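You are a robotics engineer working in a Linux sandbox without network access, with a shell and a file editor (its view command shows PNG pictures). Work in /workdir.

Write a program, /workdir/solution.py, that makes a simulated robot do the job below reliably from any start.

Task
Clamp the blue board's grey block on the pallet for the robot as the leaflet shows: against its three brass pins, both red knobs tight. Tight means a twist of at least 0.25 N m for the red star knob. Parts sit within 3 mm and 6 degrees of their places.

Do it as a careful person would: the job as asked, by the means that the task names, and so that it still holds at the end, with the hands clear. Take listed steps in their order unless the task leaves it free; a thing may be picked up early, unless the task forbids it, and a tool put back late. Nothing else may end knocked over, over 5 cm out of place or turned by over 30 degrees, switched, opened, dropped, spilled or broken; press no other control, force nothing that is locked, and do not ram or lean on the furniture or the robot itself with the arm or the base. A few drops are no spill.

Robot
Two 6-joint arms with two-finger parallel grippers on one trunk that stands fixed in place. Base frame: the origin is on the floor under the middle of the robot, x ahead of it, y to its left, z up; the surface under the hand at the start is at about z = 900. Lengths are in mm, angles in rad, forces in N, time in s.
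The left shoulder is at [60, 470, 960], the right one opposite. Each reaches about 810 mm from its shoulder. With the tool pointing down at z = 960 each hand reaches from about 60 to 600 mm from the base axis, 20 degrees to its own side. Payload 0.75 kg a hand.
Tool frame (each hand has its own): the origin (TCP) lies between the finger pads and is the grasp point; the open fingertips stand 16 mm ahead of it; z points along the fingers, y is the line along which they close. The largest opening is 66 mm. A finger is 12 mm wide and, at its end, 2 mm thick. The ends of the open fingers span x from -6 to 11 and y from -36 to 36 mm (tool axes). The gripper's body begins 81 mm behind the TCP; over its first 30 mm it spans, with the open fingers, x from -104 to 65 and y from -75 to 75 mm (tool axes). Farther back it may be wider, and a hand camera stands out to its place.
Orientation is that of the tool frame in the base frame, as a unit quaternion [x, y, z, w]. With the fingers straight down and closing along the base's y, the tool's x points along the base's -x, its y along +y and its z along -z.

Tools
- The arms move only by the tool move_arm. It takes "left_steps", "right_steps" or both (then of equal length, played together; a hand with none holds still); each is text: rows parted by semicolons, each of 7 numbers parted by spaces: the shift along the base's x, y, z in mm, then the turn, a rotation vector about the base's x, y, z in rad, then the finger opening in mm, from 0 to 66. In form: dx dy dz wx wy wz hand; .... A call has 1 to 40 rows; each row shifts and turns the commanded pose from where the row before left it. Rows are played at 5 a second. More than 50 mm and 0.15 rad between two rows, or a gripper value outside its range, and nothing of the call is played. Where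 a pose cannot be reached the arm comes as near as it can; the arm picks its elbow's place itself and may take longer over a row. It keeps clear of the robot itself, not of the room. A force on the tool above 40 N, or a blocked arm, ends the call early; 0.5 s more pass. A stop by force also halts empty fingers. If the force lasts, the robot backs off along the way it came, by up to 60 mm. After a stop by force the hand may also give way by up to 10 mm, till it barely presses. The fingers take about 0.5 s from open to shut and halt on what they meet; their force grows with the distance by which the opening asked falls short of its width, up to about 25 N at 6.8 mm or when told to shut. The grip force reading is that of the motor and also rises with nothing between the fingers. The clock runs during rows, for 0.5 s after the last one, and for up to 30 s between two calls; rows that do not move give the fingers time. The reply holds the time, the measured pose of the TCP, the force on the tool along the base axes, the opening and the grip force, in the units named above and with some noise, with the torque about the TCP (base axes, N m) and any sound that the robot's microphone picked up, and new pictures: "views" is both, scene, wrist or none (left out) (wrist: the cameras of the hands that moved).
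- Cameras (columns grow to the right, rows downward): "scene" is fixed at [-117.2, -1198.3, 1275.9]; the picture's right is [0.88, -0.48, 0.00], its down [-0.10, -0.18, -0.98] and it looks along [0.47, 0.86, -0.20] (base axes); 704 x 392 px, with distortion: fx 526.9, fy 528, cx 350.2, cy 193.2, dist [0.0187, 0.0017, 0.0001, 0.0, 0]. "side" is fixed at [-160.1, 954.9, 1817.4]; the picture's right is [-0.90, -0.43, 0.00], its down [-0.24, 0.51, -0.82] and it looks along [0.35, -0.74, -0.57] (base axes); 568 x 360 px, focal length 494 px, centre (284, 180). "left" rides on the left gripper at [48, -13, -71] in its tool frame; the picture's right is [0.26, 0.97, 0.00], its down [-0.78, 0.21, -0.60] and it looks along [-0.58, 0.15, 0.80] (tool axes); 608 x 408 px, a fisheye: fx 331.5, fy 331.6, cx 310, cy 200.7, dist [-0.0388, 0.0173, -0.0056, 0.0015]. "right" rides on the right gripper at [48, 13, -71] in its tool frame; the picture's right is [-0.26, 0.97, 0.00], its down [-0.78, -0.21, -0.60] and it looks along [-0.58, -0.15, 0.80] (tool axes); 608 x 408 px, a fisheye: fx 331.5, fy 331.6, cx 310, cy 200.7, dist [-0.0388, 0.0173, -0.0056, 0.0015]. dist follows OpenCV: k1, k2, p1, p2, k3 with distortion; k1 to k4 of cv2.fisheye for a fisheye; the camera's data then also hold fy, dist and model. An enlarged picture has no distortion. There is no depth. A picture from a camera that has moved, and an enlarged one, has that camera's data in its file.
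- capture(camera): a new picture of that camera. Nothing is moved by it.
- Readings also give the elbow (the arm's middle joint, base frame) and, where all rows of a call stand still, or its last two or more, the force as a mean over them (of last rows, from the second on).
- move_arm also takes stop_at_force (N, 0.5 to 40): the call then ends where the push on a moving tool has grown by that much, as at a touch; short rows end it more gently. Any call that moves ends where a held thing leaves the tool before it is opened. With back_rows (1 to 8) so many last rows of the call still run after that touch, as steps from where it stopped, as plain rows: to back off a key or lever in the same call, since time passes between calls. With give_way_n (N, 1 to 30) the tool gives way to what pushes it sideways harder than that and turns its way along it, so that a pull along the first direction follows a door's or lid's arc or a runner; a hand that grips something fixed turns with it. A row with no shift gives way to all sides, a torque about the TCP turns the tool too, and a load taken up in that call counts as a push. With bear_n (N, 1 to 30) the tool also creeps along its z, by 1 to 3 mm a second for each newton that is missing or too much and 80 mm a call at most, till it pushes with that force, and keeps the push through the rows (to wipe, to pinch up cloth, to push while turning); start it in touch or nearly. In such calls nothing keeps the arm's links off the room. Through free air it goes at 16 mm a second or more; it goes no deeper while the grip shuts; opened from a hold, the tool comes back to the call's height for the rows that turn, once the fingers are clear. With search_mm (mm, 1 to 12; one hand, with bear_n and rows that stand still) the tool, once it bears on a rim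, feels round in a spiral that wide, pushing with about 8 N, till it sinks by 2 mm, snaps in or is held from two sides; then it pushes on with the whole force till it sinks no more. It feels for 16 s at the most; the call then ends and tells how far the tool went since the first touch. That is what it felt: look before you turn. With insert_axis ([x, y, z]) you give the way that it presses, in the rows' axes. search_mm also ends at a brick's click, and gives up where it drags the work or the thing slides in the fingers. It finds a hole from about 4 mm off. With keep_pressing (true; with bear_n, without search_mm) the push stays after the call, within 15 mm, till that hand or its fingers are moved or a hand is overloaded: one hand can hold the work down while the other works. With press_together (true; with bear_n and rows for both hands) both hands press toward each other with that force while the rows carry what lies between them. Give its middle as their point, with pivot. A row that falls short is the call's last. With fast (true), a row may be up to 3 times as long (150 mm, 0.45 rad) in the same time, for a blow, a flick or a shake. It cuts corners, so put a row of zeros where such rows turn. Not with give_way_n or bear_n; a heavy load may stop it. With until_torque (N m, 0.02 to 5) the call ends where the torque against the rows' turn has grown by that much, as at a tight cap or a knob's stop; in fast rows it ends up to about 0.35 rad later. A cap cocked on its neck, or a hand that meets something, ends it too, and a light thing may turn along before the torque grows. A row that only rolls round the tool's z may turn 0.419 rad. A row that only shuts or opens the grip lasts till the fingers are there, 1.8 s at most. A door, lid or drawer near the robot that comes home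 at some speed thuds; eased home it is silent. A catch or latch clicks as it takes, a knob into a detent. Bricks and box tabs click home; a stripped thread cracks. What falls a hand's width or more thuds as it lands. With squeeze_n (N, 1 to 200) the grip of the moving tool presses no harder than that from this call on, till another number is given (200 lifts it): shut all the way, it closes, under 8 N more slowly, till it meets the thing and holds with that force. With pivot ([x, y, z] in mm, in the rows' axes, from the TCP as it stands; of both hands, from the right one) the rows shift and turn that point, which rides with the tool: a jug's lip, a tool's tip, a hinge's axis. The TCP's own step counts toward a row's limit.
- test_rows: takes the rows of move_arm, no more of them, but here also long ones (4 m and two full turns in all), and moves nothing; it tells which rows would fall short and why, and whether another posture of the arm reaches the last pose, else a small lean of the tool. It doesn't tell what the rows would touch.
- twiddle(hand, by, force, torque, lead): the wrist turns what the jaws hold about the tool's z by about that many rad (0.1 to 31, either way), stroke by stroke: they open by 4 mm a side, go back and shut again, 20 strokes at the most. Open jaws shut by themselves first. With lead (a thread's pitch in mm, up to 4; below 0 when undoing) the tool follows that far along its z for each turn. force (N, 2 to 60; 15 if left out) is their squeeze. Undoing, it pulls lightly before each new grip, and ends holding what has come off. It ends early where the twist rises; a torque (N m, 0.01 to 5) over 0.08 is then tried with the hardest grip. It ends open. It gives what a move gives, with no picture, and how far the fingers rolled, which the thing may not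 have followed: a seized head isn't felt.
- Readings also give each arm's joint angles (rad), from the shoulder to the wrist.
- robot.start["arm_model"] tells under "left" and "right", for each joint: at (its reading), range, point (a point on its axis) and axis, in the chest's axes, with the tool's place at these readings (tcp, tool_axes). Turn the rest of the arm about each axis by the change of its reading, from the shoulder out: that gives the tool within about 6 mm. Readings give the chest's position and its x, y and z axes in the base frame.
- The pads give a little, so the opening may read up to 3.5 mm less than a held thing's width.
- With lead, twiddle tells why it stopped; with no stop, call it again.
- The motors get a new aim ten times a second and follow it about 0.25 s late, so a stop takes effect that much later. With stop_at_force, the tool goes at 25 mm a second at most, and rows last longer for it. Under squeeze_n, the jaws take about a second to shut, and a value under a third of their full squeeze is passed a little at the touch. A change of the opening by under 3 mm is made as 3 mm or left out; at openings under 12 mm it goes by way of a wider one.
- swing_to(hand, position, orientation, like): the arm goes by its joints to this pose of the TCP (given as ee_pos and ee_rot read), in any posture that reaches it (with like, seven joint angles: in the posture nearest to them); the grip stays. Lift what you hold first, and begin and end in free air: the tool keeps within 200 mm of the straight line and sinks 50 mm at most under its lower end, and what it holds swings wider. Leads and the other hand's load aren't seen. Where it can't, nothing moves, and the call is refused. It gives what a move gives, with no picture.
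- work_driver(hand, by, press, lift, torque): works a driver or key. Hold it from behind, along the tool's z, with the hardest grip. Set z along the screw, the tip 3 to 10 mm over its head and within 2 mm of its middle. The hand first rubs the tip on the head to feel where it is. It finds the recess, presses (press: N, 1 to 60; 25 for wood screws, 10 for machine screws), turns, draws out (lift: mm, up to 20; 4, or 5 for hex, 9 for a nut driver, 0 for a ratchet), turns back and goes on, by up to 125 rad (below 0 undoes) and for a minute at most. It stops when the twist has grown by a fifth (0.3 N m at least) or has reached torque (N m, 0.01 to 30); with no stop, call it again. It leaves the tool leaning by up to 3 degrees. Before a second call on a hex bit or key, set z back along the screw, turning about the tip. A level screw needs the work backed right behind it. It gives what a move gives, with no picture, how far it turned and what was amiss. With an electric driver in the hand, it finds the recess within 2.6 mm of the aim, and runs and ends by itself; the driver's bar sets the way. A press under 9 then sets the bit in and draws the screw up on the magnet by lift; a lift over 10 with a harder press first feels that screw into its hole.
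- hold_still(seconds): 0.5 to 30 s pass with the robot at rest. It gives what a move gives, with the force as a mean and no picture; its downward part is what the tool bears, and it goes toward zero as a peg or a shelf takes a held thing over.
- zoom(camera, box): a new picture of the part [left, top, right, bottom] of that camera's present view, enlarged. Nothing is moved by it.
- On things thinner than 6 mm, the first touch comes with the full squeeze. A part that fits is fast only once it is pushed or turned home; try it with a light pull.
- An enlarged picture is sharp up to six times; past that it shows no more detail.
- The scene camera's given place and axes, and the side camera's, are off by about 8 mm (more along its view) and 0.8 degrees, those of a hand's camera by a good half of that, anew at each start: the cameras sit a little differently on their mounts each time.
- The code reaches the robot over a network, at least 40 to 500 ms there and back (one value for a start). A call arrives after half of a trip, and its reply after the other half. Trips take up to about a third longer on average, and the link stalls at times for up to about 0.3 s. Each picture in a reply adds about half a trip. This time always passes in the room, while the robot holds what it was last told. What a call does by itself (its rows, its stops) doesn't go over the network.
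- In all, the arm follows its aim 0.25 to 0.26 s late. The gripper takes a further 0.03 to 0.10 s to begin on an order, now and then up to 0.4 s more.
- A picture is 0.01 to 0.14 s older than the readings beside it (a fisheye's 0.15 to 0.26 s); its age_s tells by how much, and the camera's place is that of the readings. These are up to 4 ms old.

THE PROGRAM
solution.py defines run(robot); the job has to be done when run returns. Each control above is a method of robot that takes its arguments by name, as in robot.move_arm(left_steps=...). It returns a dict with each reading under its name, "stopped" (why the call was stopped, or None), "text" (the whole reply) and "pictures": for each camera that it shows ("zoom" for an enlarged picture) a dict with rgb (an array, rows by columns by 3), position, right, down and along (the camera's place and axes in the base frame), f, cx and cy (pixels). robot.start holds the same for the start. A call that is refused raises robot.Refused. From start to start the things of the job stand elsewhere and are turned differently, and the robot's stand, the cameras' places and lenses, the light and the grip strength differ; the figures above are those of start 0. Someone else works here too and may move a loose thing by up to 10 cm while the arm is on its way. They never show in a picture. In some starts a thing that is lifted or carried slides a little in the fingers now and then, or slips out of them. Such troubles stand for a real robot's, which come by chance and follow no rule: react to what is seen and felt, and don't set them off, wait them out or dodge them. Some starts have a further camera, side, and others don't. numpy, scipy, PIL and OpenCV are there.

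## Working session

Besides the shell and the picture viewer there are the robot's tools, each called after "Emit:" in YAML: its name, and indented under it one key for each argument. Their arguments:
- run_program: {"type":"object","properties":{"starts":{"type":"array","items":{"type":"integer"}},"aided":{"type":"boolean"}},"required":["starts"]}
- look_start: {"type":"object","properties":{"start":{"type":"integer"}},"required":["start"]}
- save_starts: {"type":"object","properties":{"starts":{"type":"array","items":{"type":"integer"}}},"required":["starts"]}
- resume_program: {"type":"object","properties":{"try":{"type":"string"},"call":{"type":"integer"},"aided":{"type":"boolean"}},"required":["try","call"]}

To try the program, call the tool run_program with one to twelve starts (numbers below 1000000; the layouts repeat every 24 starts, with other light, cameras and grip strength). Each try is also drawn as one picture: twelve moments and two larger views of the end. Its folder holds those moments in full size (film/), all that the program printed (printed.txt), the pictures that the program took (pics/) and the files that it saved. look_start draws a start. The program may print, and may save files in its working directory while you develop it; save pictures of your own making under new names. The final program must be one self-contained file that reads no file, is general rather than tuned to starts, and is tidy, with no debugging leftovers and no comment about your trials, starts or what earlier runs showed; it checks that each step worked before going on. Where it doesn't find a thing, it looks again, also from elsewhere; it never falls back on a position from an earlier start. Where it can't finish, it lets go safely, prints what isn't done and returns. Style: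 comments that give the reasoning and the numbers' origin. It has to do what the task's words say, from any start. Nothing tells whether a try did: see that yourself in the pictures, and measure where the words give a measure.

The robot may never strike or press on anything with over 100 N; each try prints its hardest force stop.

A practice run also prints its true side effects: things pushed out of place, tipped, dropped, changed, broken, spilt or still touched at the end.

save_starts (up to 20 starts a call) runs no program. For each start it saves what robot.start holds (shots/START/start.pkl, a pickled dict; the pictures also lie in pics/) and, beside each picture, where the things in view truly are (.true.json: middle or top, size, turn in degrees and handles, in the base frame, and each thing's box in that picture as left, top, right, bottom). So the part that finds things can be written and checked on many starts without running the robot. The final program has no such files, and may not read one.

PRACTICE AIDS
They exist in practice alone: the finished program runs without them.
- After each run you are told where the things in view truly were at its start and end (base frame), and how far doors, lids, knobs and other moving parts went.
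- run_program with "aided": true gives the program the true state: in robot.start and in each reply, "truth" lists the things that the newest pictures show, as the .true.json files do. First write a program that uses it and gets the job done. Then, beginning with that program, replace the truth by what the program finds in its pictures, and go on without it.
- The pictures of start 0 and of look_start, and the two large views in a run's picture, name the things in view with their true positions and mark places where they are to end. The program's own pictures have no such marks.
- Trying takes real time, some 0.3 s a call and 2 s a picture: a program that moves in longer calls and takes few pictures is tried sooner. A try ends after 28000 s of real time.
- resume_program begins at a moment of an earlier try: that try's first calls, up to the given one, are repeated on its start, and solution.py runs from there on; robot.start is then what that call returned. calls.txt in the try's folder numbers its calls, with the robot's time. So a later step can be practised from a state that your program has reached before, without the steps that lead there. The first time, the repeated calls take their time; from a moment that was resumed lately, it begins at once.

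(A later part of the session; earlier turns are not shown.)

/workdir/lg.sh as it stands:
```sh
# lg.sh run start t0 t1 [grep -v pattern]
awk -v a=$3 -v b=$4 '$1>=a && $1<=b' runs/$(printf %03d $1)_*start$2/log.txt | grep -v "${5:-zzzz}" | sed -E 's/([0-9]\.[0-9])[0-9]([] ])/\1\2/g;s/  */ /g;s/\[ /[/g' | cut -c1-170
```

```bash
cd /workdir && cat src/30_vision.py src/35_terrain.py; cat dev/dims.py dev/viz.py dev/trace.py
```

```text
# ---------------------------------------------------------------- fitting shapes to pictures

class View:
    """An enlarged (so undistorted) picture, its camera's pose and what blocks its sight."""

    def __init__(self, picture, T):
        self.rgb, self.T = picture["rgb"], T
        self.f, self.centre = picture["f"], np.array([picture["cx"], picture["cy"]])
        self.image = cv2.GaussianBlur(self.rgb.astype(np.float32), (0, 0), 0.9)
        self.size = np.array(self.rgb.shape[1::-1])
        self.hand = []
        self.picture = picture  #DBG

    def from_camera(self, others=()):
        """The same view in its camera's frame, with the others blocking its sight too."""
        view = copy(self)
        view.T = np.eye(4)
        view.hand = [(shape, inv(self.T) @ T) for shape, T in [*self.hand, *others]]
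        return view

    def pixels(self, points):
        v = (points - self.T[:3, 3]) @ self.T[:3, :3]
        return self.centre + self.f * v[..., :2] / np.maximum(v[..., 2:], 1)

    def inside(self, pixels):
        return ((pixels > 3) & (pixels < self.size - 4)).all(-1)

    def on_level(self, pixels, z):
        """Where the rays through these pixels meet the level z."""
        rays = np.c_[(pixels - self.centre) / self.f, np.ones(len(pixels))] @ self.T[:3, :3].T
        return self.T[:3, 3] + rays * (z - self.T[2, 3]) / np.minimum(rays[:, 2:], -0.01)

    def patches(self, tint, least, z):
        """Patches of a tint as oblongs on the level z: pose (x lengthwise), length and width."""
        mask = (self.image @ tint > least * (self.image.mean(2) + 30)).astype(np.uint8)
        mask = cv2.morphologyEx(mask, cv2.MORPH_CLOSE, np.ones((3, 3)))
        outlines = cv2.findContours(mask, cv2.RETR_EXTERNAL, cv2.CHAIN_APPROX_SIMPLE)[0]
        for outline in sorted(outlines, key=cv2.contourArea, reverse=True)[:6]:
            corners = self.on_level(outline[:, 0], z)[:, :2].astype(np.float32)
            middle, sides, angle = cv2.minAreaRect(corners)
            angle += 90 * (sides[0] < sides[1])
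            yield shift(*middle, z) @ turn(EZ, angle % 180 * DEG), max(sides), min(sides)

    def open(self, points):
        """A quick test of many points: which are in the picture and not behind a finger."""
        tangents = (self.pixels(points) - self.centre) / self.f
        return ~self.arm.blind[tuple(np.clip(np.round(20 * tangents) + 20, 0, 40).astype(int).T)]

    def share(self, points, tint):
        """How strong a tint is at those points, against their brightness."""
        u, v = np.clip(self.pixels(points), 0, self.size - 1).astype(int).T
        return self.image[v, u] @ tint / (self.image[v, u].mean(1) + 30)

    def clear(self, points, others=()):
        """Which points are in the picture, behind neither the hand nor the others."""
        free = self.inside(self.pixels(points))
        for shape, T in [*self.hand, *others]:
            back = inv(T)
            free &= ~shape.hides(apply(back, self.T[:3, 3]), apply(back, points), 0.6)
        return free

    def edges(self, shape, T, others=()):
        samples = shape.edges(apply(inv(T), self.T[:3, 3]))
        points = apply(T, samples[:, :3])
        # Drawn 2 mm toward the camera, so that a thing isn't hidden by what it stands on.
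        return samples[self.clear(points + 2 * unit(self.T[:3, 3] - points), others)]

    def project(self, samples, T):
        """Pixels and outward normals of edge samples, and how a twist of T moves them outward."""
        points = apply(T, samples[:, :3])
        rays = points - self.T[:3, 3]
        planes = np.cross(rays, samples[:, 3:6] @ T[:3, :3].T)
        planes *= np.where((planes * (samples[:, 6:9] @ T[:3, :3].T)).sum(1) < 0, -1, 1)[:, None]
        planes /= norm(planes @ self.T[:3, :2], axis=1, keepdims=True) + 1e-9
        rate = planes * self.f / (rays @ self.T[:3, 2])[:, None]
        return (self.pixels(points), planes @ self.T[:3, :2],
                np.hstack([rate, np.cross(points - T[:3, 3], rate)]))

    def colours(self, pixels):
        p = pixels.astype(np.float32)
        return cv2.remap(self.image, p[..., 0], p[..., 1], cv2.INTER_LINEAR,
                         borderMode=cv2.BORDER_REPLICATE)

    def match(self, pixels, normals, tints, reach):
        """How far out along each normal the likeliest edge lies, and its weight (0 to 1)."""
        k = np.arange(-int(reach.max()) - 2, int(reach.max()) + 3)
        track = pixels[:, None] + normals[:, None] * k[:, None]
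        aside = normals[:, None, ::-1] * [1.5, -1.5]
        left, right = self.colours(track + aside), self.colours(track - aside)
        profile = (left + right + self.colours(track)) / 3
        fall = profile[:, :-2] - profile[:, 2:]
        # Square roots, so that a step in the dark counts for more than the same in the bright.
        gain = np.sqrt(150 / (profile[:, 1:-1].mean(2) + 40))
        step = gain * np.where(tints.any(1)[:, None], (fall * tints[:, None]).sum(2),
                               norm(fall, axis=2) / 1.7)
        a, b, c, k = step[:, :-2], step[:, 1:-1], step[:, 2:], k[2:-2]
        # An edge that crosses the expected one at more than about 30 degrees is another's.
        aligned = norm((left - right)[:, 2:-2], axis=2) < 0.9 * norm(fall[:, 1:-1], axis=2)
        peak = (b >= a) & (b > c) & aligned & (np.abs(k) <= reach[:, None])
        merit = peak * np.sqrt(np.clip(b, 0, 60)) * np.exp(-0.8 * (k / reach[:, None]) ** 2)
        best = np.arange(len(pixels)), merit.argmax(1)
        a, b, c = a[best], b[best], c[best]
        offset = k[best[1]] + np.clip(0.5 * (a - c) / np.minimum(a - 2 * b + c, -1e-6), -0.5, 0.5)
        # Steps of up to 3 grey levels are grain.
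        return offset, np.clip((b - 3) / 6, 0, 1) * (merit[best] > 0)


class Fit:
    """The pose near T that lays a shape's edges on the pictures' edges.

    prior is the covariance of T. The results: T, its covariance cov, the number
    of edge samples in sight (seen) and the share of them that found an edge (support).
    """

    def __init__(self, shape, T, prior, views, others=(), reaches=(14, 9, 6, 4, 3), begin=None):
        start, stiffness = T, np.linalg.inv(prior)
        self.T = T if begin is None else begin
        self.cov, self.seen, self.support = prior, 0, 0.0
        for reach in reaches:
            found = []
            for view in views:
                samples = view.edges(shape, self.T, others)
                if reach > 25:  # From so far off, only coloured edges can be told from others.
                    samples = samples[np.ptp(samples[:, 9:], axis=1) > 0]
                if len(samples):
                    pixels, normals, J = view.project(samples, self.T)
                    doubt = np.sqrt(((J @ prior) * J).sum(1))
                    found.append((J, *view.match(pixels, normals, samples[:, 9:],
                                                 np.minimum(3 + 3 * doubt, reach))))
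            if not found:
                self.seen, self.support = 0, 0.0
                continue
            J, offset, weight = (np.concatenate(column) for column in zip(*found))
            moved, step = gap(start, self.T), np.zeros(6)
            for _ in range(4):
                w = weight / (1 + ((offset - J @ step) / (0.4 * reach)) ** 2) ** 2
                self.cov = np.linalg.inv(J.T @ (J * w[:, None]) + stiffness)
                step = self.cov @ (J.T @ (w * offset) - stiffness @ moved)
            self.T = nudge(self.T, step)
            self.seen = len(J)
            self.support = np.mean(weight * (np.abs(offset - J @ step) < 1.2))

    @property
    def merit(self):
        """The support, marked down where little of the shape is in sight."""
        return self.support * self.seen / (self.seen + 25)


def best_fit(shape, T, prior, views, others=(), tries=8, reaches=(14, 9, 6, 4, 3)):
    """The best of several fits that begin at poses drawn from the prior."""
    widest = spread([15] * 3 + [0.3] * 3)
    scatter = np.linalg.inv(np.linalg.inv(prior) + np.linalg.inv(widest))
    twists = np.random.default_rng(0).normal(size=(tries, 6)) @ np.linalg.cholesky(scatter).T
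    twists[0] = 0
    return max((Fit(shape, T, prior, views, others, reaches, begin) for begin in nudge(T, twists)),
               key=lambda fit: fit.merit)
# ---------------------------------------------------------------- keeping clear

class Terrain:
    """The height of what stands on the bench, on a 1 mm grid. The hands come from above."""

    LOW, SIZE = np.array([-500, -900]), np.array([1300, 1800])

    def __init__(self, things):
        self.maps = {0: np.full(self.SIZE, BENCH, np.float32)}
        for shape, T in things:
            for solid in shape.solids:
                self.add(solid, T)

    def add(self, solid, T):
        corners = self.cells(apply(T, solid.corners))
        window = tuple(slice(cells.min(), cells.max() + 1) for cells in corners)
        grid = np.moveaxis(np.mgrid[window], 0, -1) + self.LOW
        normals = solid.normals @ T[:3, :3].T
        up = np.where(np.abs(normals[:, 2]) < 1e-6, 1e-6, normals[:, 2])
        bound = (solid.offsets + normals @ T[:3, 3] - grid @ normals[:, :2].T) / up
        top, bottom = bound[..., up > 0].min(-1), bound[..., up < 0].max(-1)
        heights = self.maps[0][window]
        heights[:] = np.maximum(heights, np.where(top >= bottom, top, BENCH))

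    def cells(self, points):
        return tuple(np.clip(points[..., i] + (0.5 - self.LOW[i]), 0, self.SIZE[i] - 1).astype(int)
                     for i in (0, 1))

    def height(self, points, radius=0):
        """The greatest height within that radius of each point."""
        if radius not in self.maps:
            disc = cv2.getStructuringElement(cv2.MORPH_ELLIPSE, (2 * radius + 1,) * 2)
            self.maps[radius] = cv2.dilate(self.maps[0], disc)
        return self.maps[radius][self.cells(points)]

    def headroom(self, poses, points, *radii):
        """For each radius and pose: how far the points stay above all within that radius."""
        room = np.zeros((len(radii), len(poses)))
        for first in range(0, len(poses), 100):
            placed = apply(poses[first:first + 100], points)
            for row, radius in zip(room, radii):
                row[first:first + 100] = (placed[..., 2] - self.height(placed, radius)).min(1)
        return room
import sys;sys.path[:0]=['/workdir','/workdir/dev']
from lib import *
from viz import grid
np.set_printoptions(linewidth=220,suppress=True,precision=2)
def campose(c):
    u,_,vt=np.linalg.svd(np.array([c['right'],c['down'],c['along']]).T)
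    return pose(u@vt,c['position'])
def draw(v,items,others=(),im=None,crop=False):
    im=v.rgb.copy() if im is None else im;U=[]
    for shape,T in items:
        E=v.edges(shape,T,others)
        if not len(E): continue
        u,n,J=v.project(E,T);o,w=v.match(u,n,E[:,9:],np.full(len(E),3));U.append(u)
        for p,g in zip(u,(w>.3)&(np.abs(o)<1.2)):
            cv2.circle(im,tuple(np.round(p*4).astype(int).tolist()),4,(0,255,0) if g else (255,0,255),-1,shift=2)
    if crop and U:
        u=np.vstack(U);c=(u.min(0)+u.max(0))/2;h=int(np.ptp(u,axis=0).max()/2+25)
        im=cv2.getRectSubPix(im,(2*h,2*h),tuple(np.round(c)+.5))
    return im
def refine(make,D,cases,reps=4,sig=2,reach=(6,4,3,3,3,3,3,3)):
    """cases: list of dict(T, prior, views, arg)"""
    keys=list(D);D=dict(D)
    for rep in range(reps):
        A=np.eye(len(keys))/sig**2;b=np.zeros(len(keys));cache={};sup=[]
        for c in cases:
            rows=[]
            for v,arg in zip(c['views'],c.get('args') or [None]*len(c['views'])):
                if arg not in cache: cache[arg]=[make(type('o',(),d),arg) for d in [D]+[{**D,k:D[k]+1e-4} for k in keys]]
                S=cache[arg];T=c['T'];Es=[v.edges(s,T,c.get('others',())) for s in S]
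                if len(set(map(len,Es)))>1 or not len(Es[0]): continue
                u,n,J=v.project(Es[0],T);o,w=v.match(u,n,Es[0][:,9:],np.full(len(u),reach[rep]))
                Jd=np.array([((v.pixels(apply(T,e[:,:3]))-u)*n).sum(1)/1e-4 for e in Es[1:]]).T
                rows.append((J,Jd,o,w))
            c['lin']=None
            if not rows: continue
            J,Jd,o,w=(np.concatenate(x) for x in zip(*rows));sup.append(np.mean(w*(np.abs(o)<1.2)));w=w/(1+(o/(.4*reach[rep]))**2)**2
            W=np.linalg.inv(c['prior']);c.setdefault('T0',c['T'])
            Hc=np.linalg.inv(J.T@(J*w[:,None])+W);B=J.T@(Jd*w[:,None]);gc=J.T@(w*o)-W@gap(c['T0'],c['T'])
            A+=Jd.T@(Jd*w[:,None])-B.T@Hc@B;b+=Jd.T@(w*o)-B.T@Hc@gc;c['lin']=Hc,B,gc
        dx=np.linalg.solve(A,b);D={k:D[k]+dx[i] for i,k in enumerate(keys)}
        for c in cases:
            if c['lin']: Hc,B,gc=c['lin'];c['T']=nudge(c['T'],Hc@(gc-B@dx))
    print(round(np.mean(sup),2),{k:round(float(x),2) for k,x in D.items()})
    return D
import glob,json,os
def load(run,s):
    L=[]
    with open(glob.glob(f'/workdir/runs/{int(run):03d}_*start{s}/trace.pkl')[0],'rb') as f:
        while True:
            try: L.append(pickle.load(f))
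            except Exception: return L
class FR:
    def __init__(s,st): s.start=st
def feed(S,l):
    a=S.arms[l['arm']=='right'];a.read=a.forward(l['q']);a.width=l['width'];a.picture=lambda *w:l['pic'];return a
exec(open('/workdir/dev/stub.py').read())
PP={0:(460,20),1:(460,120),2:(510,170),3:(460,120),4:(460,220),5:(460,120),6:(460,320),7:(510,270),8:(460,220),9:(560,20),10:(510,270),11:(460,70)}
def surveyed(s,run=None):
    L=load(run or (9 if s in(0,4) else 12),s);S=Job(FR(L[0]['start']))
    S.fixtures={PALLET:lambda _:np.eye(4),BOARD:S.calibration.board};S.clutter=[(BEHIND,np.eye(4))]
    sv=[l for l in L if l['tag']=='survey']
    if sv: ns=sv[0]['n'];sv=sv[0]
    else:
        n=[l for l in L if l['tag']=='fit'][0]['n'];ns=range(n-9,n+1);sv=[l for l in L if l['tag']=='look' and l['n']==n+1][0]
    S.calibration.state,S.calibration.cov=sv['state'],sv['cov'];V=[]
    for l in L:
        if l['tag']=='view' and l['n'] in ns: V.append(S.view(feed(S,l)));V[-1].number=l['n']
    tr=[]
    if s%24<12:
        th=[t for f in glob.glob(f'/workdir/shots/{s%24}/pics/*.true.json') for t in json.load(open(f))['things']]
        tr=truth_parts(th,np.r_[PP[s%24],924])[0]
    return S,V,tr
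import cv2,numpy as np
def grid(ims,out='/workdir/m.png',cols=4,size=400,labels=None):
    T=[]
    for k,i in enumerate(ims):
        if i.ndim==2: i=np.dstack([i]*3)
        i=np.ascontiguousarray(np.clip(i,0,255).astype(np.uint8))
        s=size/max(i.shape[:2]);i=cv2.resize(i,None,fx=s,fy=s,interpolation=cv2.INTER_AREA if s<1 else cv2.INTER_CUBIC)
        cv2.putText(i,str(labels[k] if labels else k),(3,14),0,0.5,(0,255,0),1)
        T.append(i)
    h=max(t.shape[0] for t in T);w=max(t.shape[1] for t in T);cols=min(cols,len(T))
    M=np.zeros((h*((len(T)+cols-1)//cols),w*cols,3),np.uint8)
    for k,t in enumerate(T): M[k//cols*h:k//cols*h+t.shape[0],k%cols*w:k%cols*w+t.shape[1]]=t
    cv2.imwrite(out,M[...,::-1])
def rectify(rgb,K,T,c,z,half=(100,150),s=3):
    """rows: +x downward, cols: +y to the right"""
    X,Y=np.meshgrid(np.arange(-half[0],half[0],1/s),np.arange(-half[1],half[1],1/s),indexing='ij')
    P=np.stack([X+c[0],Y+c[1],X*0+z],-1);V=(P-T[:3,3])@T[:3,:3]
    u=K[1]+K[0]*V[...,0]/V[...,2];v=K[2]+K[0]*V[...,1]/V[...,2]
    u[V[...,2]<1]=-10
    return cv2.remap(rgb,u.astype('f'),v.astype('f'),cv2.INTER_LINEAR)
import pickle, time, os
TRACE = {'on': False, 'n': 0, 'now': 0}
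def say(*a):
    with np.printoptions(precision=2, suppress=True, linewidth=200):
        t = '%6.1f ' % TRACE['now'] + ' '.join('%.2f' % x if isinstance(x, (float, np.floating)) else str(x) for x in a)
    if TRACE['on']:
        open('log.txt', 'a').write(t + '\n')
    elif TRACE.get('echo'):
        print(t)
def keep(tag, **d):
    if TRACE['on']:
        with open('trace.pkl', 'ab') as f:
            pickle.dump(dict(tag=tag, t=TRACE['now'], **d), f)
```

Emit:
run_program:
  starts: [0,2,4,6,9,11]
  aided: true

```text
start 0: the program ran to its end; ended at 2198 s after 964 calls; force stops 0; side effects: pl pallet was pushed out of place; picture: runs/013_start0/film.png
truly, at the start (base frame, mm): brass stop pin middle [320.0, -206.0, 925.0], turned -90.0 degrees; brass stop pin middle [320.0, -256.0, 925.0], turned -90.0 degrees; brass stop pin middle [320.0, -306.0, 925.0], turned -90.0 degrees; small grey block middle [380.0, -256.0, 952.0], turned -90.0 degrees; heel pillar middle [518.0, -238.0, 911.0], turned 90.0 degrees; black clamp strap middle [317.0, -416.0, 933.0], turned -90.0 degrees; heel pillar middle [366.0, -144.0, 943.0], turned 112.0 degrees; black clamp strap middle [377.0, -416.0, 933.0], turned -90.0 degrees; red star knob middle [443.0, -361.0, 935.0], turned -90.0 degrees; red star knob middle [442.0, -441.0, 935.0], turned -90.0 degrees; clamp kit board middle [380.0, -331.0, 913.0], turned -90.0 degrees; red T-handle vice wrench middle [599.0, -301.0, 912.0], turned -85.0 degrees; swarf tin middle [590.0, -420.0, 925.0], turned -90.0 degrees; blue shop rag middle [622.0, 318.0, 901.0], its own corners [[506.0, 427.0, 901.0], [512.0, 209.0, 901.0], [732.0, 214.0, 901.0], [726.0, 432.0, 901.0]], 100% lying open
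truly, at the end (base frame, mm): brass stop pin middle [485.0, 62.0, 929.0], turned -27.0 degrees; brass stop pin middle [519.0, 62.0, 929.0], turned -61.0 degrees; brass stop pin middle [548.0, 28.0, 929.0], turned -23.0 degrees; small grey block middle [514.0, 29.0, 956.0], turned 130.0 degrees; heel pillar middle [448.0, 106.0, 956.0], turned -38.0 degrees; black clamp strap middle [557.0, -24.0, 994.0], turned -46.0 degrees; heel pillar middle [581.0, -49.0, 956.0], turned -106.0 degrees; black clamp strap middle [471.0, 80.0, 994.0], turned 131.0 degrees; red star knob middle [443.0, -361.0, 935.0], turned -90.0 degrees; red star knob middle [557.0, -22.0, 1015.0], turned 174.0 degrees; clamp kit board middle [380.0, -331.0, 913.0], turned -90.0 degrees; swarf tin middle [590.0, -420.0, 925.0], turned -90.0 degrees; red T-handle vice wrench middle [599.0, -303.0, 912.0], turned -83.0 degrees; paint brush middle [580.0, -610.0, 908.0], turned -82.0 degrees
truly, parts that move: front vice jaw slides from -12 (shut) to 22 (open) mm: 0 at the start, 0 to 0 on the way, 0 at the end; red plate lock lever turns from 0 (shut) to 60 (open) degrees: 0 at the start, 0 to 0 on the way, 0 at the end
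Setback: the pallet and the board were not found.
Setback: no place to look from.
Setback: the pallet and the board were not found.
Setback: the right hand met something on its way down.
Setback: the right arm was stopped on its way: stopped in row 7 (right hand): the held thing left the tool; the commanded pose is now the measured one.
Setback: a strap is not where it was.
Setback: a knob is not where it was.
Setback: a knob is not on its stud.
Setback: a knob is nowhere to be seen.
Setback: a knob is nowhere to be seen.
Setback: a knob is nowhere to be seen.
Setback: a knob is nowhere to be seen.
Not done: 2 x knob.

start 2: the program ran to its end; ended at 1519 s after 913 calls; force stops 1, the hardest at 40 N; side effects: none; picture: runs/013_start2/film.png
truly, at the start (base frame, mm): brass stop pin middle [385.0, 7.0, 919.0], turned 11.0 degrees; brass stop pin middle [332.0, -72.0, 919.0], turned 4.0 degrees; brass stop pin middle [330.0, -176.0, 919.0], turned 55.0 degrees; small grey block middle [440.0, -85.0, 952.0], turned -90.0 degrees; heel pillar middle [500.0, -325.0, 943.0], turned -90.0 degrees; black clamp strap middle [378.0, -245.0, 933.0], turned -90.0 degrees; heel pillar middle [425.0, 2.0, 943.0], turned -40.0 degrees; black clamp strap middle [438.0, -245.0, 933.0], turned -90.0 degrees; red star knob middle [503.0, -190.0, 935.0], turned -90.0 degrees; red star knob middle [503.0, -270.0, 935.0], turned -90.0 degrees; clamp kit board middle [440.0, -160.0, 913.0], turned -90.0 degrees; steel pallet middle [510.0, 170.0, 955.0], turned -90.0 degrees; red T-handle vice wrench middle [649.0, -151.0, 912.0], turned -85.0 degrees; swarf curl middle [620.0, -270.0, 909.0], turned -99.0 degrees; swarf curl middle [633.0, -273.0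, 909.0], turned -93.0 degrees; swarf tin middle [640.0, -270.0, 925.0], turned -90.0 degrees
truly, at the end (base frame, mm): brass stop pin middle [508.0, 215.0, 929.0], turned 131.0 degrees; brass stop pin middle [534.0, 193.0, 929.0], turned 14.0 degrees; brass stop pin middle [533.0, 148.0, 929.0], turned 48.0 degrees; small grey block middle [508.0, 171.0, 956.0], turned -90.0 degrees; heel pillar middle [507.0, 69.0, 956.0], turned 13.0 degrees; black clamp strap middle [507.0, 103.0, 994.0], turned -90.0 degrees; heel pillar middle [509.0, 273.0, 956.0], turned -152.0 degrees; black clamp strap middle [509.0, 239.0, 994.0], turned 90.0 degrees; red star knob middle [507.0, 105.0, 1015.0], turned 52.0 degrees; red star knob middle [509.0, 237.0, 1015.0], turned -114.0 degrees; clamp kit board middle [440.0, -160.0, 913.0], turned -90.0 degrees; paint brush middle [630.0, -460.0, 908.0], turned -82.0 degrees
truly, parts that move: front vice jaw slides from -12 (shut) to 22 (open) mm: 0 at the start, 0 to 0 on the way, 0 at the end
Setback: the left arm was stopped on its way: stopped in row 9 (left hand): the force on the tool passed its limit at 40 N (the readings are from after the stop); the commanded pose is now the measured one.
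Setback: a pillar is not where it was.
Setback: the left hand met something on its way down.
The block is clamped.

start 4: the program ran to its end; ended at 1674 s after 785 calls; force stops 0; side effects: none; picture: runs/013_start4/film.png
truly, at the start (base frame, mm): brass stop pin middle [330.0, 15.0, 925.0], turned -90.0 degrees; brass stop pin middle [330.0, -35.0, 925.0], turned -90.0 degrees; brass stop pin middle [278.0, -102.0, 919.0], turned -116.0 degrees; small grey block middle [390.0, -35.0, 952.0], turned -90.0 degrees; heel pillar middle [501.0, 58.0, 943.0], turned 93.0 degrees; black clamp strap middle [328.0, -195.0, 933.0], turned -90.0 degrees; heel pillar middle [489.0, -279.0, 943.0], turned 83.0 degrees; black clamp strap middle [388.0, -195.0, 933.0], turned -90.0 degrees; red star knob middle [453.0, -140.0, 935.0], turned -90.0 degrees; red star knob middle [453.0, -220.0, 935.0], turned -90.0 degrees; clamp kit board middle [390.0, -110.0, 913.0], turned -90.0 degrees; steel pallet middle [460.0, 220.0, 955.0], turned -90.0 degrees; red T-handle vice wrench middle [599.0, -101.0, 912.0], turned -85.0 degrees; swarf tin middle [590.0, -220.0, 925.0], turned -90.0 degrees; swarf curl middle [610.0, -223.0, 909.0], turned -81.0 degrees; paint brush middle [580.0, -410.0, 908.0], turned -82.0 degrees
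truly, at the end (base frame, mm): brass stop pin middle [485.0, 198.0, 929.0], turned 1.0 degrees; brass stop pin middle [460.0, 265.0, 929.0], turned 34.0 degrees; brass stop pin middle [485.0, 242.0, 929.0], turned 27.0 degrees; small grey block middle [460.0, 221.0, 956.0], turned -90.0 degrees; heel pillar middle [460.0, 322.0, 956.0], turned 83.0 degrees; black clamp strap middle [459.0, 152.0, 994.0], turned -90.0 degrees; heel pillar middle [460.0, 118.0, 956.0], turned 25.0 degrees; black clamp strap middle [460.0, 289.0, 994.0], turned 90.0 degrees; red star knob middle [460.0, 154.0, 1015.0], turned -84.0 degrees; red star knob middle [460.0, 286.0, 1015.0], turned 5.0 degrees; steel pallet middle [460.0, 220.0, 955.0], turned -90.0 degrees; paint brush middle [580.0, -410.0, 908.0], turned -82.0 degrees; blue shop rag middle [622.0, 518.0, 901.0], its own corners [[506.0, 627.0, 901.0], [512.0, 409.0, 901.0], [732.0, 414.0, 901.0], [726.0, 631.0, 901.0]], 100% lying open
truly, parts that move: front vice jaw slides from -12 (shut) to 22 (open) mm: 0 at the start, 0 to 0 on the way, 0 at the end
Setback: a knob is not where it was.
The block is clamped.

start 6: the program ran to its end; ended at 893 s after 530 calls; force stops 0; side effects: none; picture: runs/013_start6/film.png
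truly, at the start (base frame, mm): brass stop pin middle [282.0, 120.0, 919.0], turned -82.0 degrees; brass stop pin middle [278.0, 90.0, 919.0], turned -91.0 degrees; brass stop pin middle [330.0, 15.0, 925.0], turned -90.0 degrees; small grey block middle [390.0, 65.0, 952.0], turned -90.0 degrees; heel pillar middle [298.0, -180.0, 943.0], turned 133.0 degrees; black clamp strap middle [328.0, -95.0, 933.0], turned -90.0 degrees; heel pillar middle [505.0, 156.0, 943.0], turned -133.0 degrees; black clamp strap middle [388.0, -95.0, 933.0], turned -90.0 degrees; red star knob middle [453.0, -40.0, 935.0], turned -90.0 degrees; red star knob middle [453.0, -120.0, 935.0], turned -90.0 degrees; clamp kit board middle [390.0, -10.0, 913.0], turned -90.0 degrees; steel pallet middle [460.0, 320.0, 955.0], turned -90.0 degrees; red T-handle vice wrench middle [599.0, -1.0, 912.0], turned -85.0 degrees; swarf tin middle [590.0, -120.0, 925.0], turned -90.0 degrees; swarf curl middle [597.0, -120.0, 909.0], turned -87.0 degrees; pallet leaflet middle [708.0, 278.0, 1033.0], turned -89.0 degrees
truly, at the end (base frame, mm): brass stop pin middle [459.0, 365.0, 929.0], turned 14.0 degrees; brass stop pin middle [485.0, 342.0, 929.0], turned -82.0 degrees; brass stop pin middle [485.0, 298.0, 929.0], turned -28.0 degrees; small grey block middle [458.0, 321.0, 956.0], turned -90.0 degrees; heel pillar middle [459.0, 422.0, 956.0], turned 169.0 degrees; black clamp strap middle [459.0, 252.0, 994.0], turned -89.0 degrees; heel pillar middle [459.0, 218.0, 956.0], turned -152.0 degrees; black clamp strap middle [459.0, 389.0, 994.0], turned 89.0 degrees; red star knob middle [459.0, 254.0, 1015.0], turned -9.0 degrees; red star knob middle [459.0, 386.0, 1015.0], turned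 20.0 degrees; steel pallet middle [459.0, 320.0, 955.0], turned -90.0 degrees; paint brush middle [580.0, -310.0, 908.0], turned -82.0 degrees; blue shop rag middle [622.0, 618.0, 901.0], its own corners [[506.0, 727.0, 901.0], [512.0, 509.0, 901.0], [732.0, 514.0, 901.0], [726.0, 731.0, 901.0]], 100% lying open
truly, parts that move: front vice jaw slides from -12 (shut) to 22 (open) mm: 0 at the start, 0 to 0 on the way, 0 at the end
The block is clamped.

start 9: the program ran to its end; ended at 999 s after 535 calls; force stops 0; side effects: none; picture: runs/013_start9/film.png
truly, at the start (base frame, mm): brass stop pin middle [386.0, -55.0, 919.0], turned 115.0 degrees; brass stop pin middle [442.0, -245.0, 925.0], turned -91.0 degrees; brass stop pin middle [382.0, -301.0, 919.0], turned 51.0 degrees; small grey block middle [502.0, -246.0, 952.0], turned -91.0 degrees; heel pillar middle [428.0, -126.0, 911.0], turned 179.0 degrees; black clamp strap middle [438.0, -405.0, 933.0], turned -91.0 degrees; heel pillar middle [562.0, -261.0, 952.0], turned -91.0 degrees; black clamp strap middle [498.0, -405.0, 933.0], turned -91.0 degrees; red star knob middle [564.0, -351.0, 935.0], turned -91.0 degrees; red star knob middle [563.0, -431.0, 935.0], turned -91.0 degrees; clamp kit board middle [501.0, -321.0, 913.0], turned -91.0 degrees
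truly, at the end (base frame, mm): brass stop pin middle [555.0, 66.0, 929.0], turned 116.0 degrees; brass stop pin middle [582.0, 0.0, 929.0], turned -91.0 degrees; brass stop pin middle [631.0, -242.0, 908.0], turned 99.0 degrees; small grey block middle [502.0, -246.0, 952.0], turned -91.0 degrees; heel pillar middle [428.0, -126.0, 911.0], turned 179.0 degrees; black clamp strap middle [438.0, -405.0, 933.0], turned -91.0 degrees; heel pillar middle [562.0, -261.0, 952.0], turned -91.0 degrees; black clamp strap middle [498.0, -405.0, 933.0], turned -91.0 degrees; red star knob middle [564.0, -351.0, 935.0], turned -91.0 degrees; red star knob middle [563.0, -431.0, 935.0], turned -91.0 degrees; clamp kit board middle [501.0, -321.0, 913.0], turned -91.0 degrees
truly, parts that move: red plate lock lever turns from 0 (shut) to 60 (open) degrees: 0 at the start, 0 to 0 on the way, 0 at the end; front vice jaw slides from -12 (shut) to 22 (open) mm: 0 at the start, 0 to 0 on the way, 0 at the end
Setback: the right hand met something on its way down.
Setback: a pin is not where it was.
Setback: a pin is nowhere to be seen.
Setback: a pin is not where it was.
Setback: no pin lies so that it can be gripped.
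Setback: no pin lies so that it can be gripped.
Setback: no pin lies so that it can be gripped.
Setback: no pin lies so that it can be gripped.
Setback: no pin lies so that it can be gripped.
Setback: no pin lies so that it can be gripped.
Setback: no pin lies so that it can be gripped.
Setback: no pin lies so that it can be gripped.
Not done: 1 x pin, 1 x block, 2 x pillar, 2 x strap, 2 x knob.

start 11: the program ran to its end; ended at 552 s after 339 calls; force stops 0; side effects: none; picture: runs/013_start11/film.png
truly, at the start (base frame, mm): brass stop pin middle [286.0, -109.0, 919.0], turned -173.0 degrees; brass stop pin middle [330.0, -185.0, 925.0], turned -90.0 degrees; brass stop pin middle [330.0, -235.0, 925.0], turned -90.0 degrees; small grey block middle [390.0, -185.0, 952.0], turned -90.0 degrees; heel pillar middle [477.0, -72.0, 926.0], turned 160.0 degrees; black clamp strap middle [328.0, -345.0, 933.0], turned -90.0 degrees; heel pillar middle [504.0, -373.0, 943.0], turned 177.0 degrees; black clamp strap middle [388.0, -345.0, 933.0], turned -90.0 degrees; red star knob middle [453.0, -290.0, 935.0], turned -90.0 degrees; red star knob middle [453.0, -370.0, 935.0], turned -90.0 degrees; clamp kit board middle [390.0, -260.0, 913.0], turned -90.0 degrees; red T-handle vice wrench middle [599.0, -251.0, 912.0], turned -85.0 degrees; swarf tin middle [590.0, -370.0, 925.0], turned -90.0 degrees; swarf curl middle [597.0, -370.0, 909.0], turned -87.0 degrees; blue shop rag middle [622.0, 368.0, 901.0], its own corners [[506.0, 477.0, 901.0], [512.0, 259.0, 901.0], [732.0, 264.0, 901.0], [726.0, 481.0, 901.0]], 100% lying open; steel pallet middle [460.0, 70.0, 955.0], turned -90.0 degrees
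truly, at the end (base frame, mm): brass stop pin middle [460.0, 114.0, 929.0], turned 155.0 degrees; brass stop pin middle [467.0, 44.0, 932.0], turned 133.0 degrees; brass stop pin middle [521.0, -46.0, 932.0], turned 119.0 degrees; small grey block middle [389.0, -188.0, 952.0], turned -90.0 degrees; heel pillar middle [477.0, -72.0, 926.0], turned 161.0 degrees; black clamp strap middle [327.0, -348.0, 933.0], turned -90.0 degrees; heel pillar middle [504.0, -373.0, 943.0], turned 177.0 degrees; black clamp strap middle [387.0, -348.0, 933.0], turned -90.0 degrees; red star knob middle [452.0, -293.0, 935.0], turned -90.0 degrees; red star knob middle [452.0, -373.0, 935.0], turned -90.0 degrees; clamp kit board middle [389.0, -263.0, 913.0], turned -90.0 degrees; paint brush middle [580.0, -560.0, 908.0], turned -82.0 degrees; swarf tin middle [590.0, -370.0, 925.0], turned -90.0 degrees; swarf curl middle [597.0, -370.0, 909.0], turned -87.0 degrees; swarf curl middle [610.0, -373.0, 909.0], turned -81.0 degrees; blue shop rag middle [622.0, 368.0, 901.0], its own corners [[506.0, 477.0, 901.0], [512.0, 259.0, 901.0], [732.0, 264.0, 901.0], [726.0, 481.0, 901.0]], 100% lying open
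truly, parts that move: front vice jaw slides from -12 (shut) to 22 (open) mm: 0 at the start, 0 to 0 on the way, 0 at the end
Setback: the right hand met something on its way down.
Setback: a pin is not where it was.
Setback: the right hand met something on its way down.
Setback: a pin is not where it was.
Setback: no pin lies so that it can be gripped.
Setback: no pin lies so that it can be gripped.
Setback: no pin lies so that it can be gripped.
Setback: no pin lies so that it can be gripped.
Setback: no pin lies so that it can be gripped.
Setback: no pin lies so that it can be gripped.
Setback: no pin lies so that it can be gripped.
Setback: no pin lies so that it can be gripped.
Not done: 2 x pin, 1 x block, 2 x pillar, 2 x strap, 2 x knob.
```

```bash
cd /workdir && for s in 0 6; do echo == $s; grep -E "SCREW|stroke|tighten" runs/013_start$s/log.txt | sed -E 's/  */ /g;s/\[ /[/g' | cut -c1-150 | head -60; done
```

```text
== 0
1087.3 SCREW right 52.50 475.00 335.00
1102.9 stroke 0 -119.68 106.47 36.80 [-2.4 -4.4 0.6] [-0.06 0.02 0.12] None
1117.2 stroke 1 -119.94 105.97 36.80 [-4.9 -7.8 2. ] [-0.08 0.1 0.15] None
1130.7 stroke 2 -120.00 105.47 36.80 [-4.5 -7.1 2. ] [-0.04 0.09 0.14] None
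1146.3 stroke 3 -121.16 104.97 36.80 [-6. -7.9 0.3] [0.34 -0.02 0.09] None
1162.8 stroke 4 -118.13 104.46 36.80 [0.4 -3.5 0.1] [-0.11 0.06 0.18] None
1176.6 stroke 5 -120.73 103.97 36.80 [-4.9 -7.1 -0.3] [0.13 0.08 0.09] None
1189.5 stroke 6 -120.64 103.47 36.80 [-5.1 -7.3 1.3] [0.21 0.18 0.09] None
1203.2 stroke 7 -119.37 102.97 36.80 [-4.8 -6.9 1.2] [0.13 0.11 0.15] None
1219.8 stroke 8 -120.73 102.47 36.80 [-2.7 -4.4 -0.5] [0.14 -0.01 0.1 ] None
1232.9 stroke 9 -119.81 101.97 36.80 [-3.5 -6.2 0.5] [0.27 0.06 0.08] None
1247.8 stroke 10 -120.01 101.47 36.80 [-4.9 -8.4 -0.4] [-0.03 -0.11 0.08] None
1263.7 stroke 11 -119.83 100.97 36.80 [-1.1 -5.3 0.4] [-0.1 -0.07 0.11] None
1276.5 stroke 12 -119.86 100.47 36.80 [-4.4 -4.5 0. ] [-0.05 -0.03 0.07] None
1291.2 stroke 13 -120.14 99.97 36.80 [-7.1 -9.3 1.1] [-0.06 -0.03 0.11] None
1306.2 stroke 14 -120.08 99.47 36.80 [-4.4 -6.4 0. ] [0.13 0.16 0.1 ] None
1318.5 stroke 15 -120.40 98.97 36.80 [-5. -8.4 -0.7] [0.18 0.11 0.08] None
1334.4 stroke 16 -118.69 98.46 36.80 [-1.1 -5.3 0.4] [0.14 -0.11 0.48] None
1335.7 tighten -121.28 36.80 [-1.1 -6.9 -0.3] [0.13 -0.08 0.3 ]
1337.0 tighten -123.29 36.80 [0. -5.2 -0.5] [0.02 -0.02 0.33]
1338.2 tighten -125.82 36.80 [-0.5 -5.2 0.2] [0.12 0.01 0.57]
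1339.5 tighten -126.97 36.80 [8.1 6.5 4.8] [-0.09 0.21 0.29]
1340.8 tighten -128.85 36.80 [12.6 13. 5.3] [-0.03 0.15 0.35]
1342.0 tighten -131.15 37.10 [15.3 17.2 9.7] [-0.14 0.03 0.21]
1343.3 tighten -133.22 37.40 [12.7 13. 8.7] [0.02 -0.03 0.5 ]
1344.6 tighten -135.48 37.70 [14.6 18.4 13.2] [-0.16 0.04 0.18]
1345.9 tighten -137.56 37.40 [10.8 13. 10.6] [-0.01 -0.14 0.43]
1347.1 tighten -139.50 37.70 [13.2 14.1 12.8] [-0.07 -0.23 0.66]
1348.4 tighten -142.02 37.70 [11.6 13.6 14.4] [-0.02 -0.15 0.48]
1349.7 tighten -144.50 38.00 [12.5 16.6 16.5] [0.03 -0.16 0.53]
== 6
 472.4 SCREW left 0.00 495.00 170.00
 495.2 stroke 0 -302.80 106.52 36.80 [5.7 -3.4 0.8] [0.27 0.18 0. ] None
 518.8 stroke 1 -299.80 105.26 36.80 [3.4 -1.4 -9. ] [0.01 -0.13 0.07] None
 544.5 stroke 2 -299.43 104.01 36.80 [4.4 -3.1 -1.3] [-0.54 0.15 0.05] None
 568.9 stroke 3 -300.37 102.76 36.50 [0.4 0.2 -3. ] [-0.09 -0.1 0.05] None
 591.7 stroke 4 -300.14 101.51 36.80 [0.6 -0.7 -2.7] [-0.01 -0.18 0.04] None
 615.8 stroke 5 -299.81 100.26 36.80 [5.7 -2.7 0.4] [0.16 0.29 0.04] None
 639.4 stroke 6 -249.87 99.01 36.50 [-2.1 1.3 0.5] [-0.06 -0.25 -0.19] stopped in row 6 (left hand): the torque grew by the amount asked; the commande
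 640.5 tighten -249.76 36.50 [-3. 0.6 0. ] [-0.31 -0.31 0.13]
 641.7 tighten -249.98 36.50 [0.1 -0.8 0. ] [-0.25 -0.03 0.45]
 642.9 tighten -251.47 36.50 [1. -2.1 2.8] [-0.25 -0.1 0.65]
 644.0 tighten -253.75 36.50 [2.4 -3.8 6.8] [0.36 0.32 0.69]
 645.2 tighten -255.93 36.50 [-0.8 -1.7 0.8] [0.03 -0.14 0.73]
 684.9 SCREW left 0.00 510.00 185.00
 713.3 stroke 0 -313.57 106.65 36.50 [6.9 -1.2 -4.4] [-0.34 0.07 0.09] None
 738.1 stroke 1 -300.14 105.35 36.50 [1.8 -1.1 -6.4] [0.35 -0.23 0.04] None
 763.0 stroke 2 -299.35 104.10 36.50 [8.4 -1.6 0.3] [-0.38 -0.1 0.05] None
 789.3 stroke 3 -300.57 102.85 36.50 [3.9 -0.4 -2. ] [-0.12 0.11 0.05] None
 814.4 stroke 4 -299.81 101.60 36.50 [-0.3 0.7 -3.2] [0.48 -0.1 0.05] None
 837.8 stroke 5 -299.64 100.35 36.50 [6.8 -1.3 -0.5] [-0.37 0.11 0.07] None
 861.8 stroke 6 -260.36 99.10 36.50 [-0.7 0.8 -0.7] [-0.04 -0.04 -0.25] stopped in row 8 (left hand): the torque grew by the amount asked; the command
 862.9 tighten -260.25 36.50 [-4.1 0.7 0.6] [-0.03 -0.23 0.15]
 864.1 tighten -260.72 36.50 [-3.3 -0.2 0.4] [-0.17 -0.1 0.39]
 865.3 tighten -262.72 36.50 [-4.4 1.4 1.5] [-0.32 -0.34 0.5 ]
 866.4 tighten -264.93 36.50 [-2.1 -0.6 -0.4] [-0.24 -0.25 0.51]
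 867.6 tighten -267.11 36.50 [-1.5 -0.1 -0.2] [-0.23 -0.2 0.61]
 868.8 tighten -269.06 36.50 [-2.2 -1.2 0.3] [-0.05 -0.1 0.7 ]
 869.9 tighten -271.34 36.50 [0. -2. -0.2] [0.09 -0.04 0.77]
```

```bash
cd /workdir && echo == 0; grep -E "SCREW|stroke|tighten" runs/013_start0/log.txt | sed -E 's/  */ /g;s/\[ /[/g' | cut -c1-110 | tail -n +31 | head -20;  ./lg.sh 13 0 1349 1380 "reg"; for s in 2 4; do echo == $s; grep -E -B1 "SCREW|tighten" runs/013_start$s/log.txt | grep -E "SCREW|stroke|tighten" | sed -E 's/  */ /g;s/\[ /[/g' | cut -c1-100 | head -60; done
```

```text
== 0
== 2
 922.5 SCREW left 0.00 500.00 175.00
1097.4 stroke 6 -243.20 99.19 36.60 [4.5 -1.7 2.6] [0.2 0.29 -0.27] stopped in row 5 (left hand): th
1098.7 tighten -243.10 36.60 [4.5 -2. 3.9] [0.14 0.23 0.14]
1099.9 tighten -243.20 36.60 [3.9 -2.3 5.6] [0.22 0.24 0.5 ]
1101.2 tighten -244.33 36.60 [6.9 -4.2 7.4] [0.36 0.38 0.68]
1102.5 tighten -246.23 36.60 [1.7 -1.4 1.6] [-0.24 -0.11 0.74]
1234.5 SCREW left 37.50 385.00 260.00
1479.9 stroke 16 -119.48 99.03 36.60 [-9.3 5.8 1.1] [-0.06 -0.22 0.35] None
1481.2 tighten -121.93 36.60 [-9.2 6.2 2.2] [0.02 -0.25 0.42]
1482.5 tighten -124.03 36.60 [-9.6 4.6 1.1] [0.12 -0.32 0.44]
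1483.8 tighten -126.16 36.60 [-9.4 5.7 2.5] [0.17 -0.14 0.41]
1485.0 tighten -128.18 36.60 [-8.1 4.9 1.5] [0.2 -0.05 0.46]
1486.3 tighten -131.14 36.60 [-7.5 3.5 1.9] [0.05 -0.07 0.47]
1487.6 tighten -133.05 36.60 [-0.7 -2.3 4.3] [-0.07 -0.02 0.66]
1488.9 tighten -134.33 36.60 [7. -8.7 4.2] [-0.14 0.08 0.51]
1490.2 tighten -136.95 36.90 [11. -10.4 3.9] [-0.33 -0.02 0.75]
== 4
1140.9 SCREW left 0.00 485.00 160.00
1328.8 stroke 6 -215.66 99.10 37.00 [2.6 -2.2 1.2] [0.22 0.46 -0.25] stopped in row 40 (left hand): 
1330.3 tighten -215.41 37.00 [-2.2 1.5 0.4] [0.06 -0.07 0.14]
1331.8 tighten -216.58 37.00 [-4. 2.1 -0.8] [-0.18 -0.29 0.35]
1333.3 tighten -218.59 37.00 [2.1 -2. 2.4] [-0.3 -0.1 0.41]
1334.8 tighten -220.95 37.00 [1. -2.2 3. ] [-0.22 -0.02 0.49]
1336.3 tighten -223.11 37.00 [0.4 -1.4 3.4] [-0.28 -0.16 0.54]
1337.8 tighten -225.41 37.00 [0.9 -1.4 3.2] [-0.31 -0.14 0.59]
1339.3 tighten -227.21 37.00 [0.9 -1.1 2.1] [-0.27 -0.09 0.62]
1340.8 tighten -229.36 37.00 [1. -1.5 2.9] [-0.25 -0.09 0.67]
1342.3 tighten -231.51 37.00 [1.9 -2.1 3. ] [-0.25 -0.05 0.75]
1458.1 SCREW left 0.00 500.00 175.00
1640.7 stroke 6 -244.14 99.00 36.70 [0.2 1.5 -1.2] [-0.28 -0.1 -0.38] stopped in row 5 (left hand): 
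1642.2 tighten -243.88 36.70 [3.2 -2.2 4.8] [0.25 0.25 0.06]
1643.7 tighten -243.99 36.70 [2.3 -2.1 5.6] [0.35 0.31 0.43]
1645.3 tighten -244.76 36.70 [2.2 -2.3 5.7] [0.18 0.21 0.7 ]
1646.8 tighten -246.66 36.70 [-0.3 -2.2 1.1] [-0.15 -0.1 0.75]bash: ./lg.sh: Permission denied
```

View /workdir/runs/013_start0/film.png

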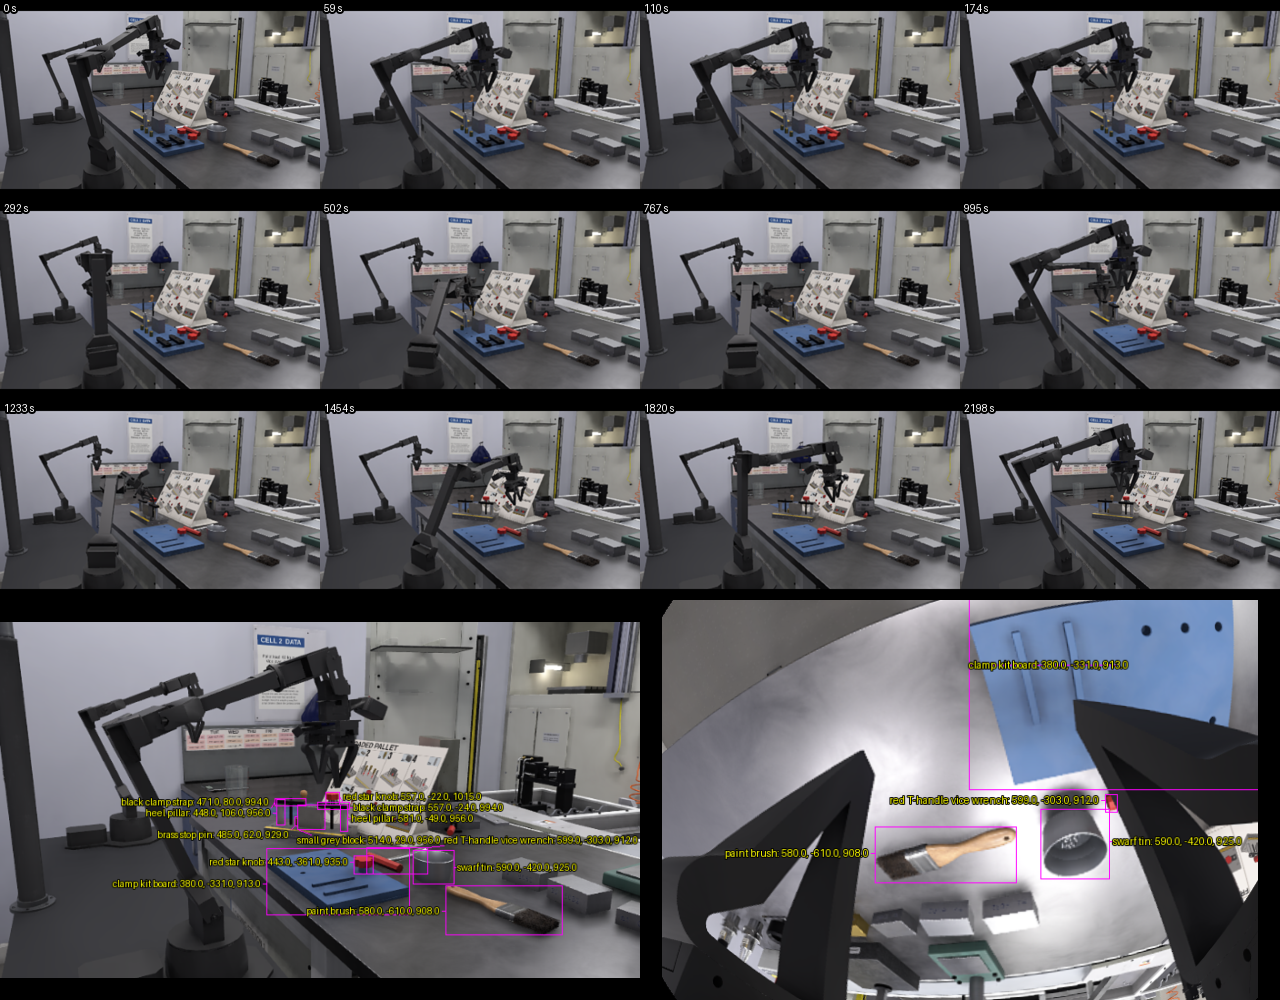

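```bash
cd /workdir && chmod +x lg.sh; ./lg.sh 13 0 1349 1385 | head -40; cat a13.py
```

```text
1349.7 tighten -144.5 38.0 [12.5 16.6 16.5] [0.0 -0.1 0.5]
1356.9 sink -9.3 [-3.7 35.5 -21.8 -0.2 0.0 2.1] -2.1 [6.6 4.6 0.5] -12.00
1357.8 sink -14.2 [3.4 6.9 -7.5 -0.1 -0.4 0.3 ] -2.0 [6.5 3.7 0.7] -10.76
1358.7 sink -4.9 [-1.1 4.0 -1.3 -0.0 -0.3 0.3] -2.8 [6.6 4.1 0.1] -8.86
1359.6 sink -0.8 [0.2 0.3 -2.9 -0.2 0.4 -0.0] -3.1 [5. 2.4 -1.1] -3.87
1360.5 sink -1.8 [-0.6 -0.0 -2.6 -0.1 0.6 0.1] -1.8 [1.6 1.8 -1. ] -2.83
1361.3 sink -1.7 [-1.0 -0.2 -2.5 -0.2 0.6 0.2] -0.3 [-2. -0.5 -1.1] -2.22
1362.2 sink -1.6 [-0.6 0.1 -0.5 -0.0 0.4 0.4] -0.7 [-3.1 -1.2 -2. ] 0.06
1363.7 SETBACK a knob is not on its stud
1372.2 reg 116 pallet False 184 0.0 [0.0 -1.0 -1.0 -0.3 0.1 -0.1 ]
1378.2 reg 117 pallet False 257 0.0 [-0.2 -0.0 -0.2 -0.1 0.1 0.1]
1382.8 reg 118 pallet False 239 0.0 [1.7 -1.3 0.6 0.0 -0.4 -0.4]
1382.8 search knob 2902 3 0.26@[37. -77. 21.] 0.26@[55. -96. 19.] 0.25@[58. -102. 20.] 0.24@[86. -106. -5.]
from dev.dims import *
L=load(sys.argv[1],sys.argv[2]);S=Scene(FR(L[0]['start']));a=S.arms[sys.argv[3]=='r'];aim=a.read
for l in L:
    if l['tag']=='play' and l['arm']==a.name:
        m=9
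        for st in l['steps']: aim=nudge(aim,st);m=min(m,a.joints(aim)[2])
        if float(sys.argv[4])<=l['t']<=float(sys.argv[5]): print(l['t'],len(l['steps']),l['q'],'lag',((l['q']-a.joints(aim))[1:3]*1e3).round(),gap(aim,a.forward(l['q']))[:3].round(),'minb %.2f'%m,'lead',round(l['leads'][-1]*1e3))
```

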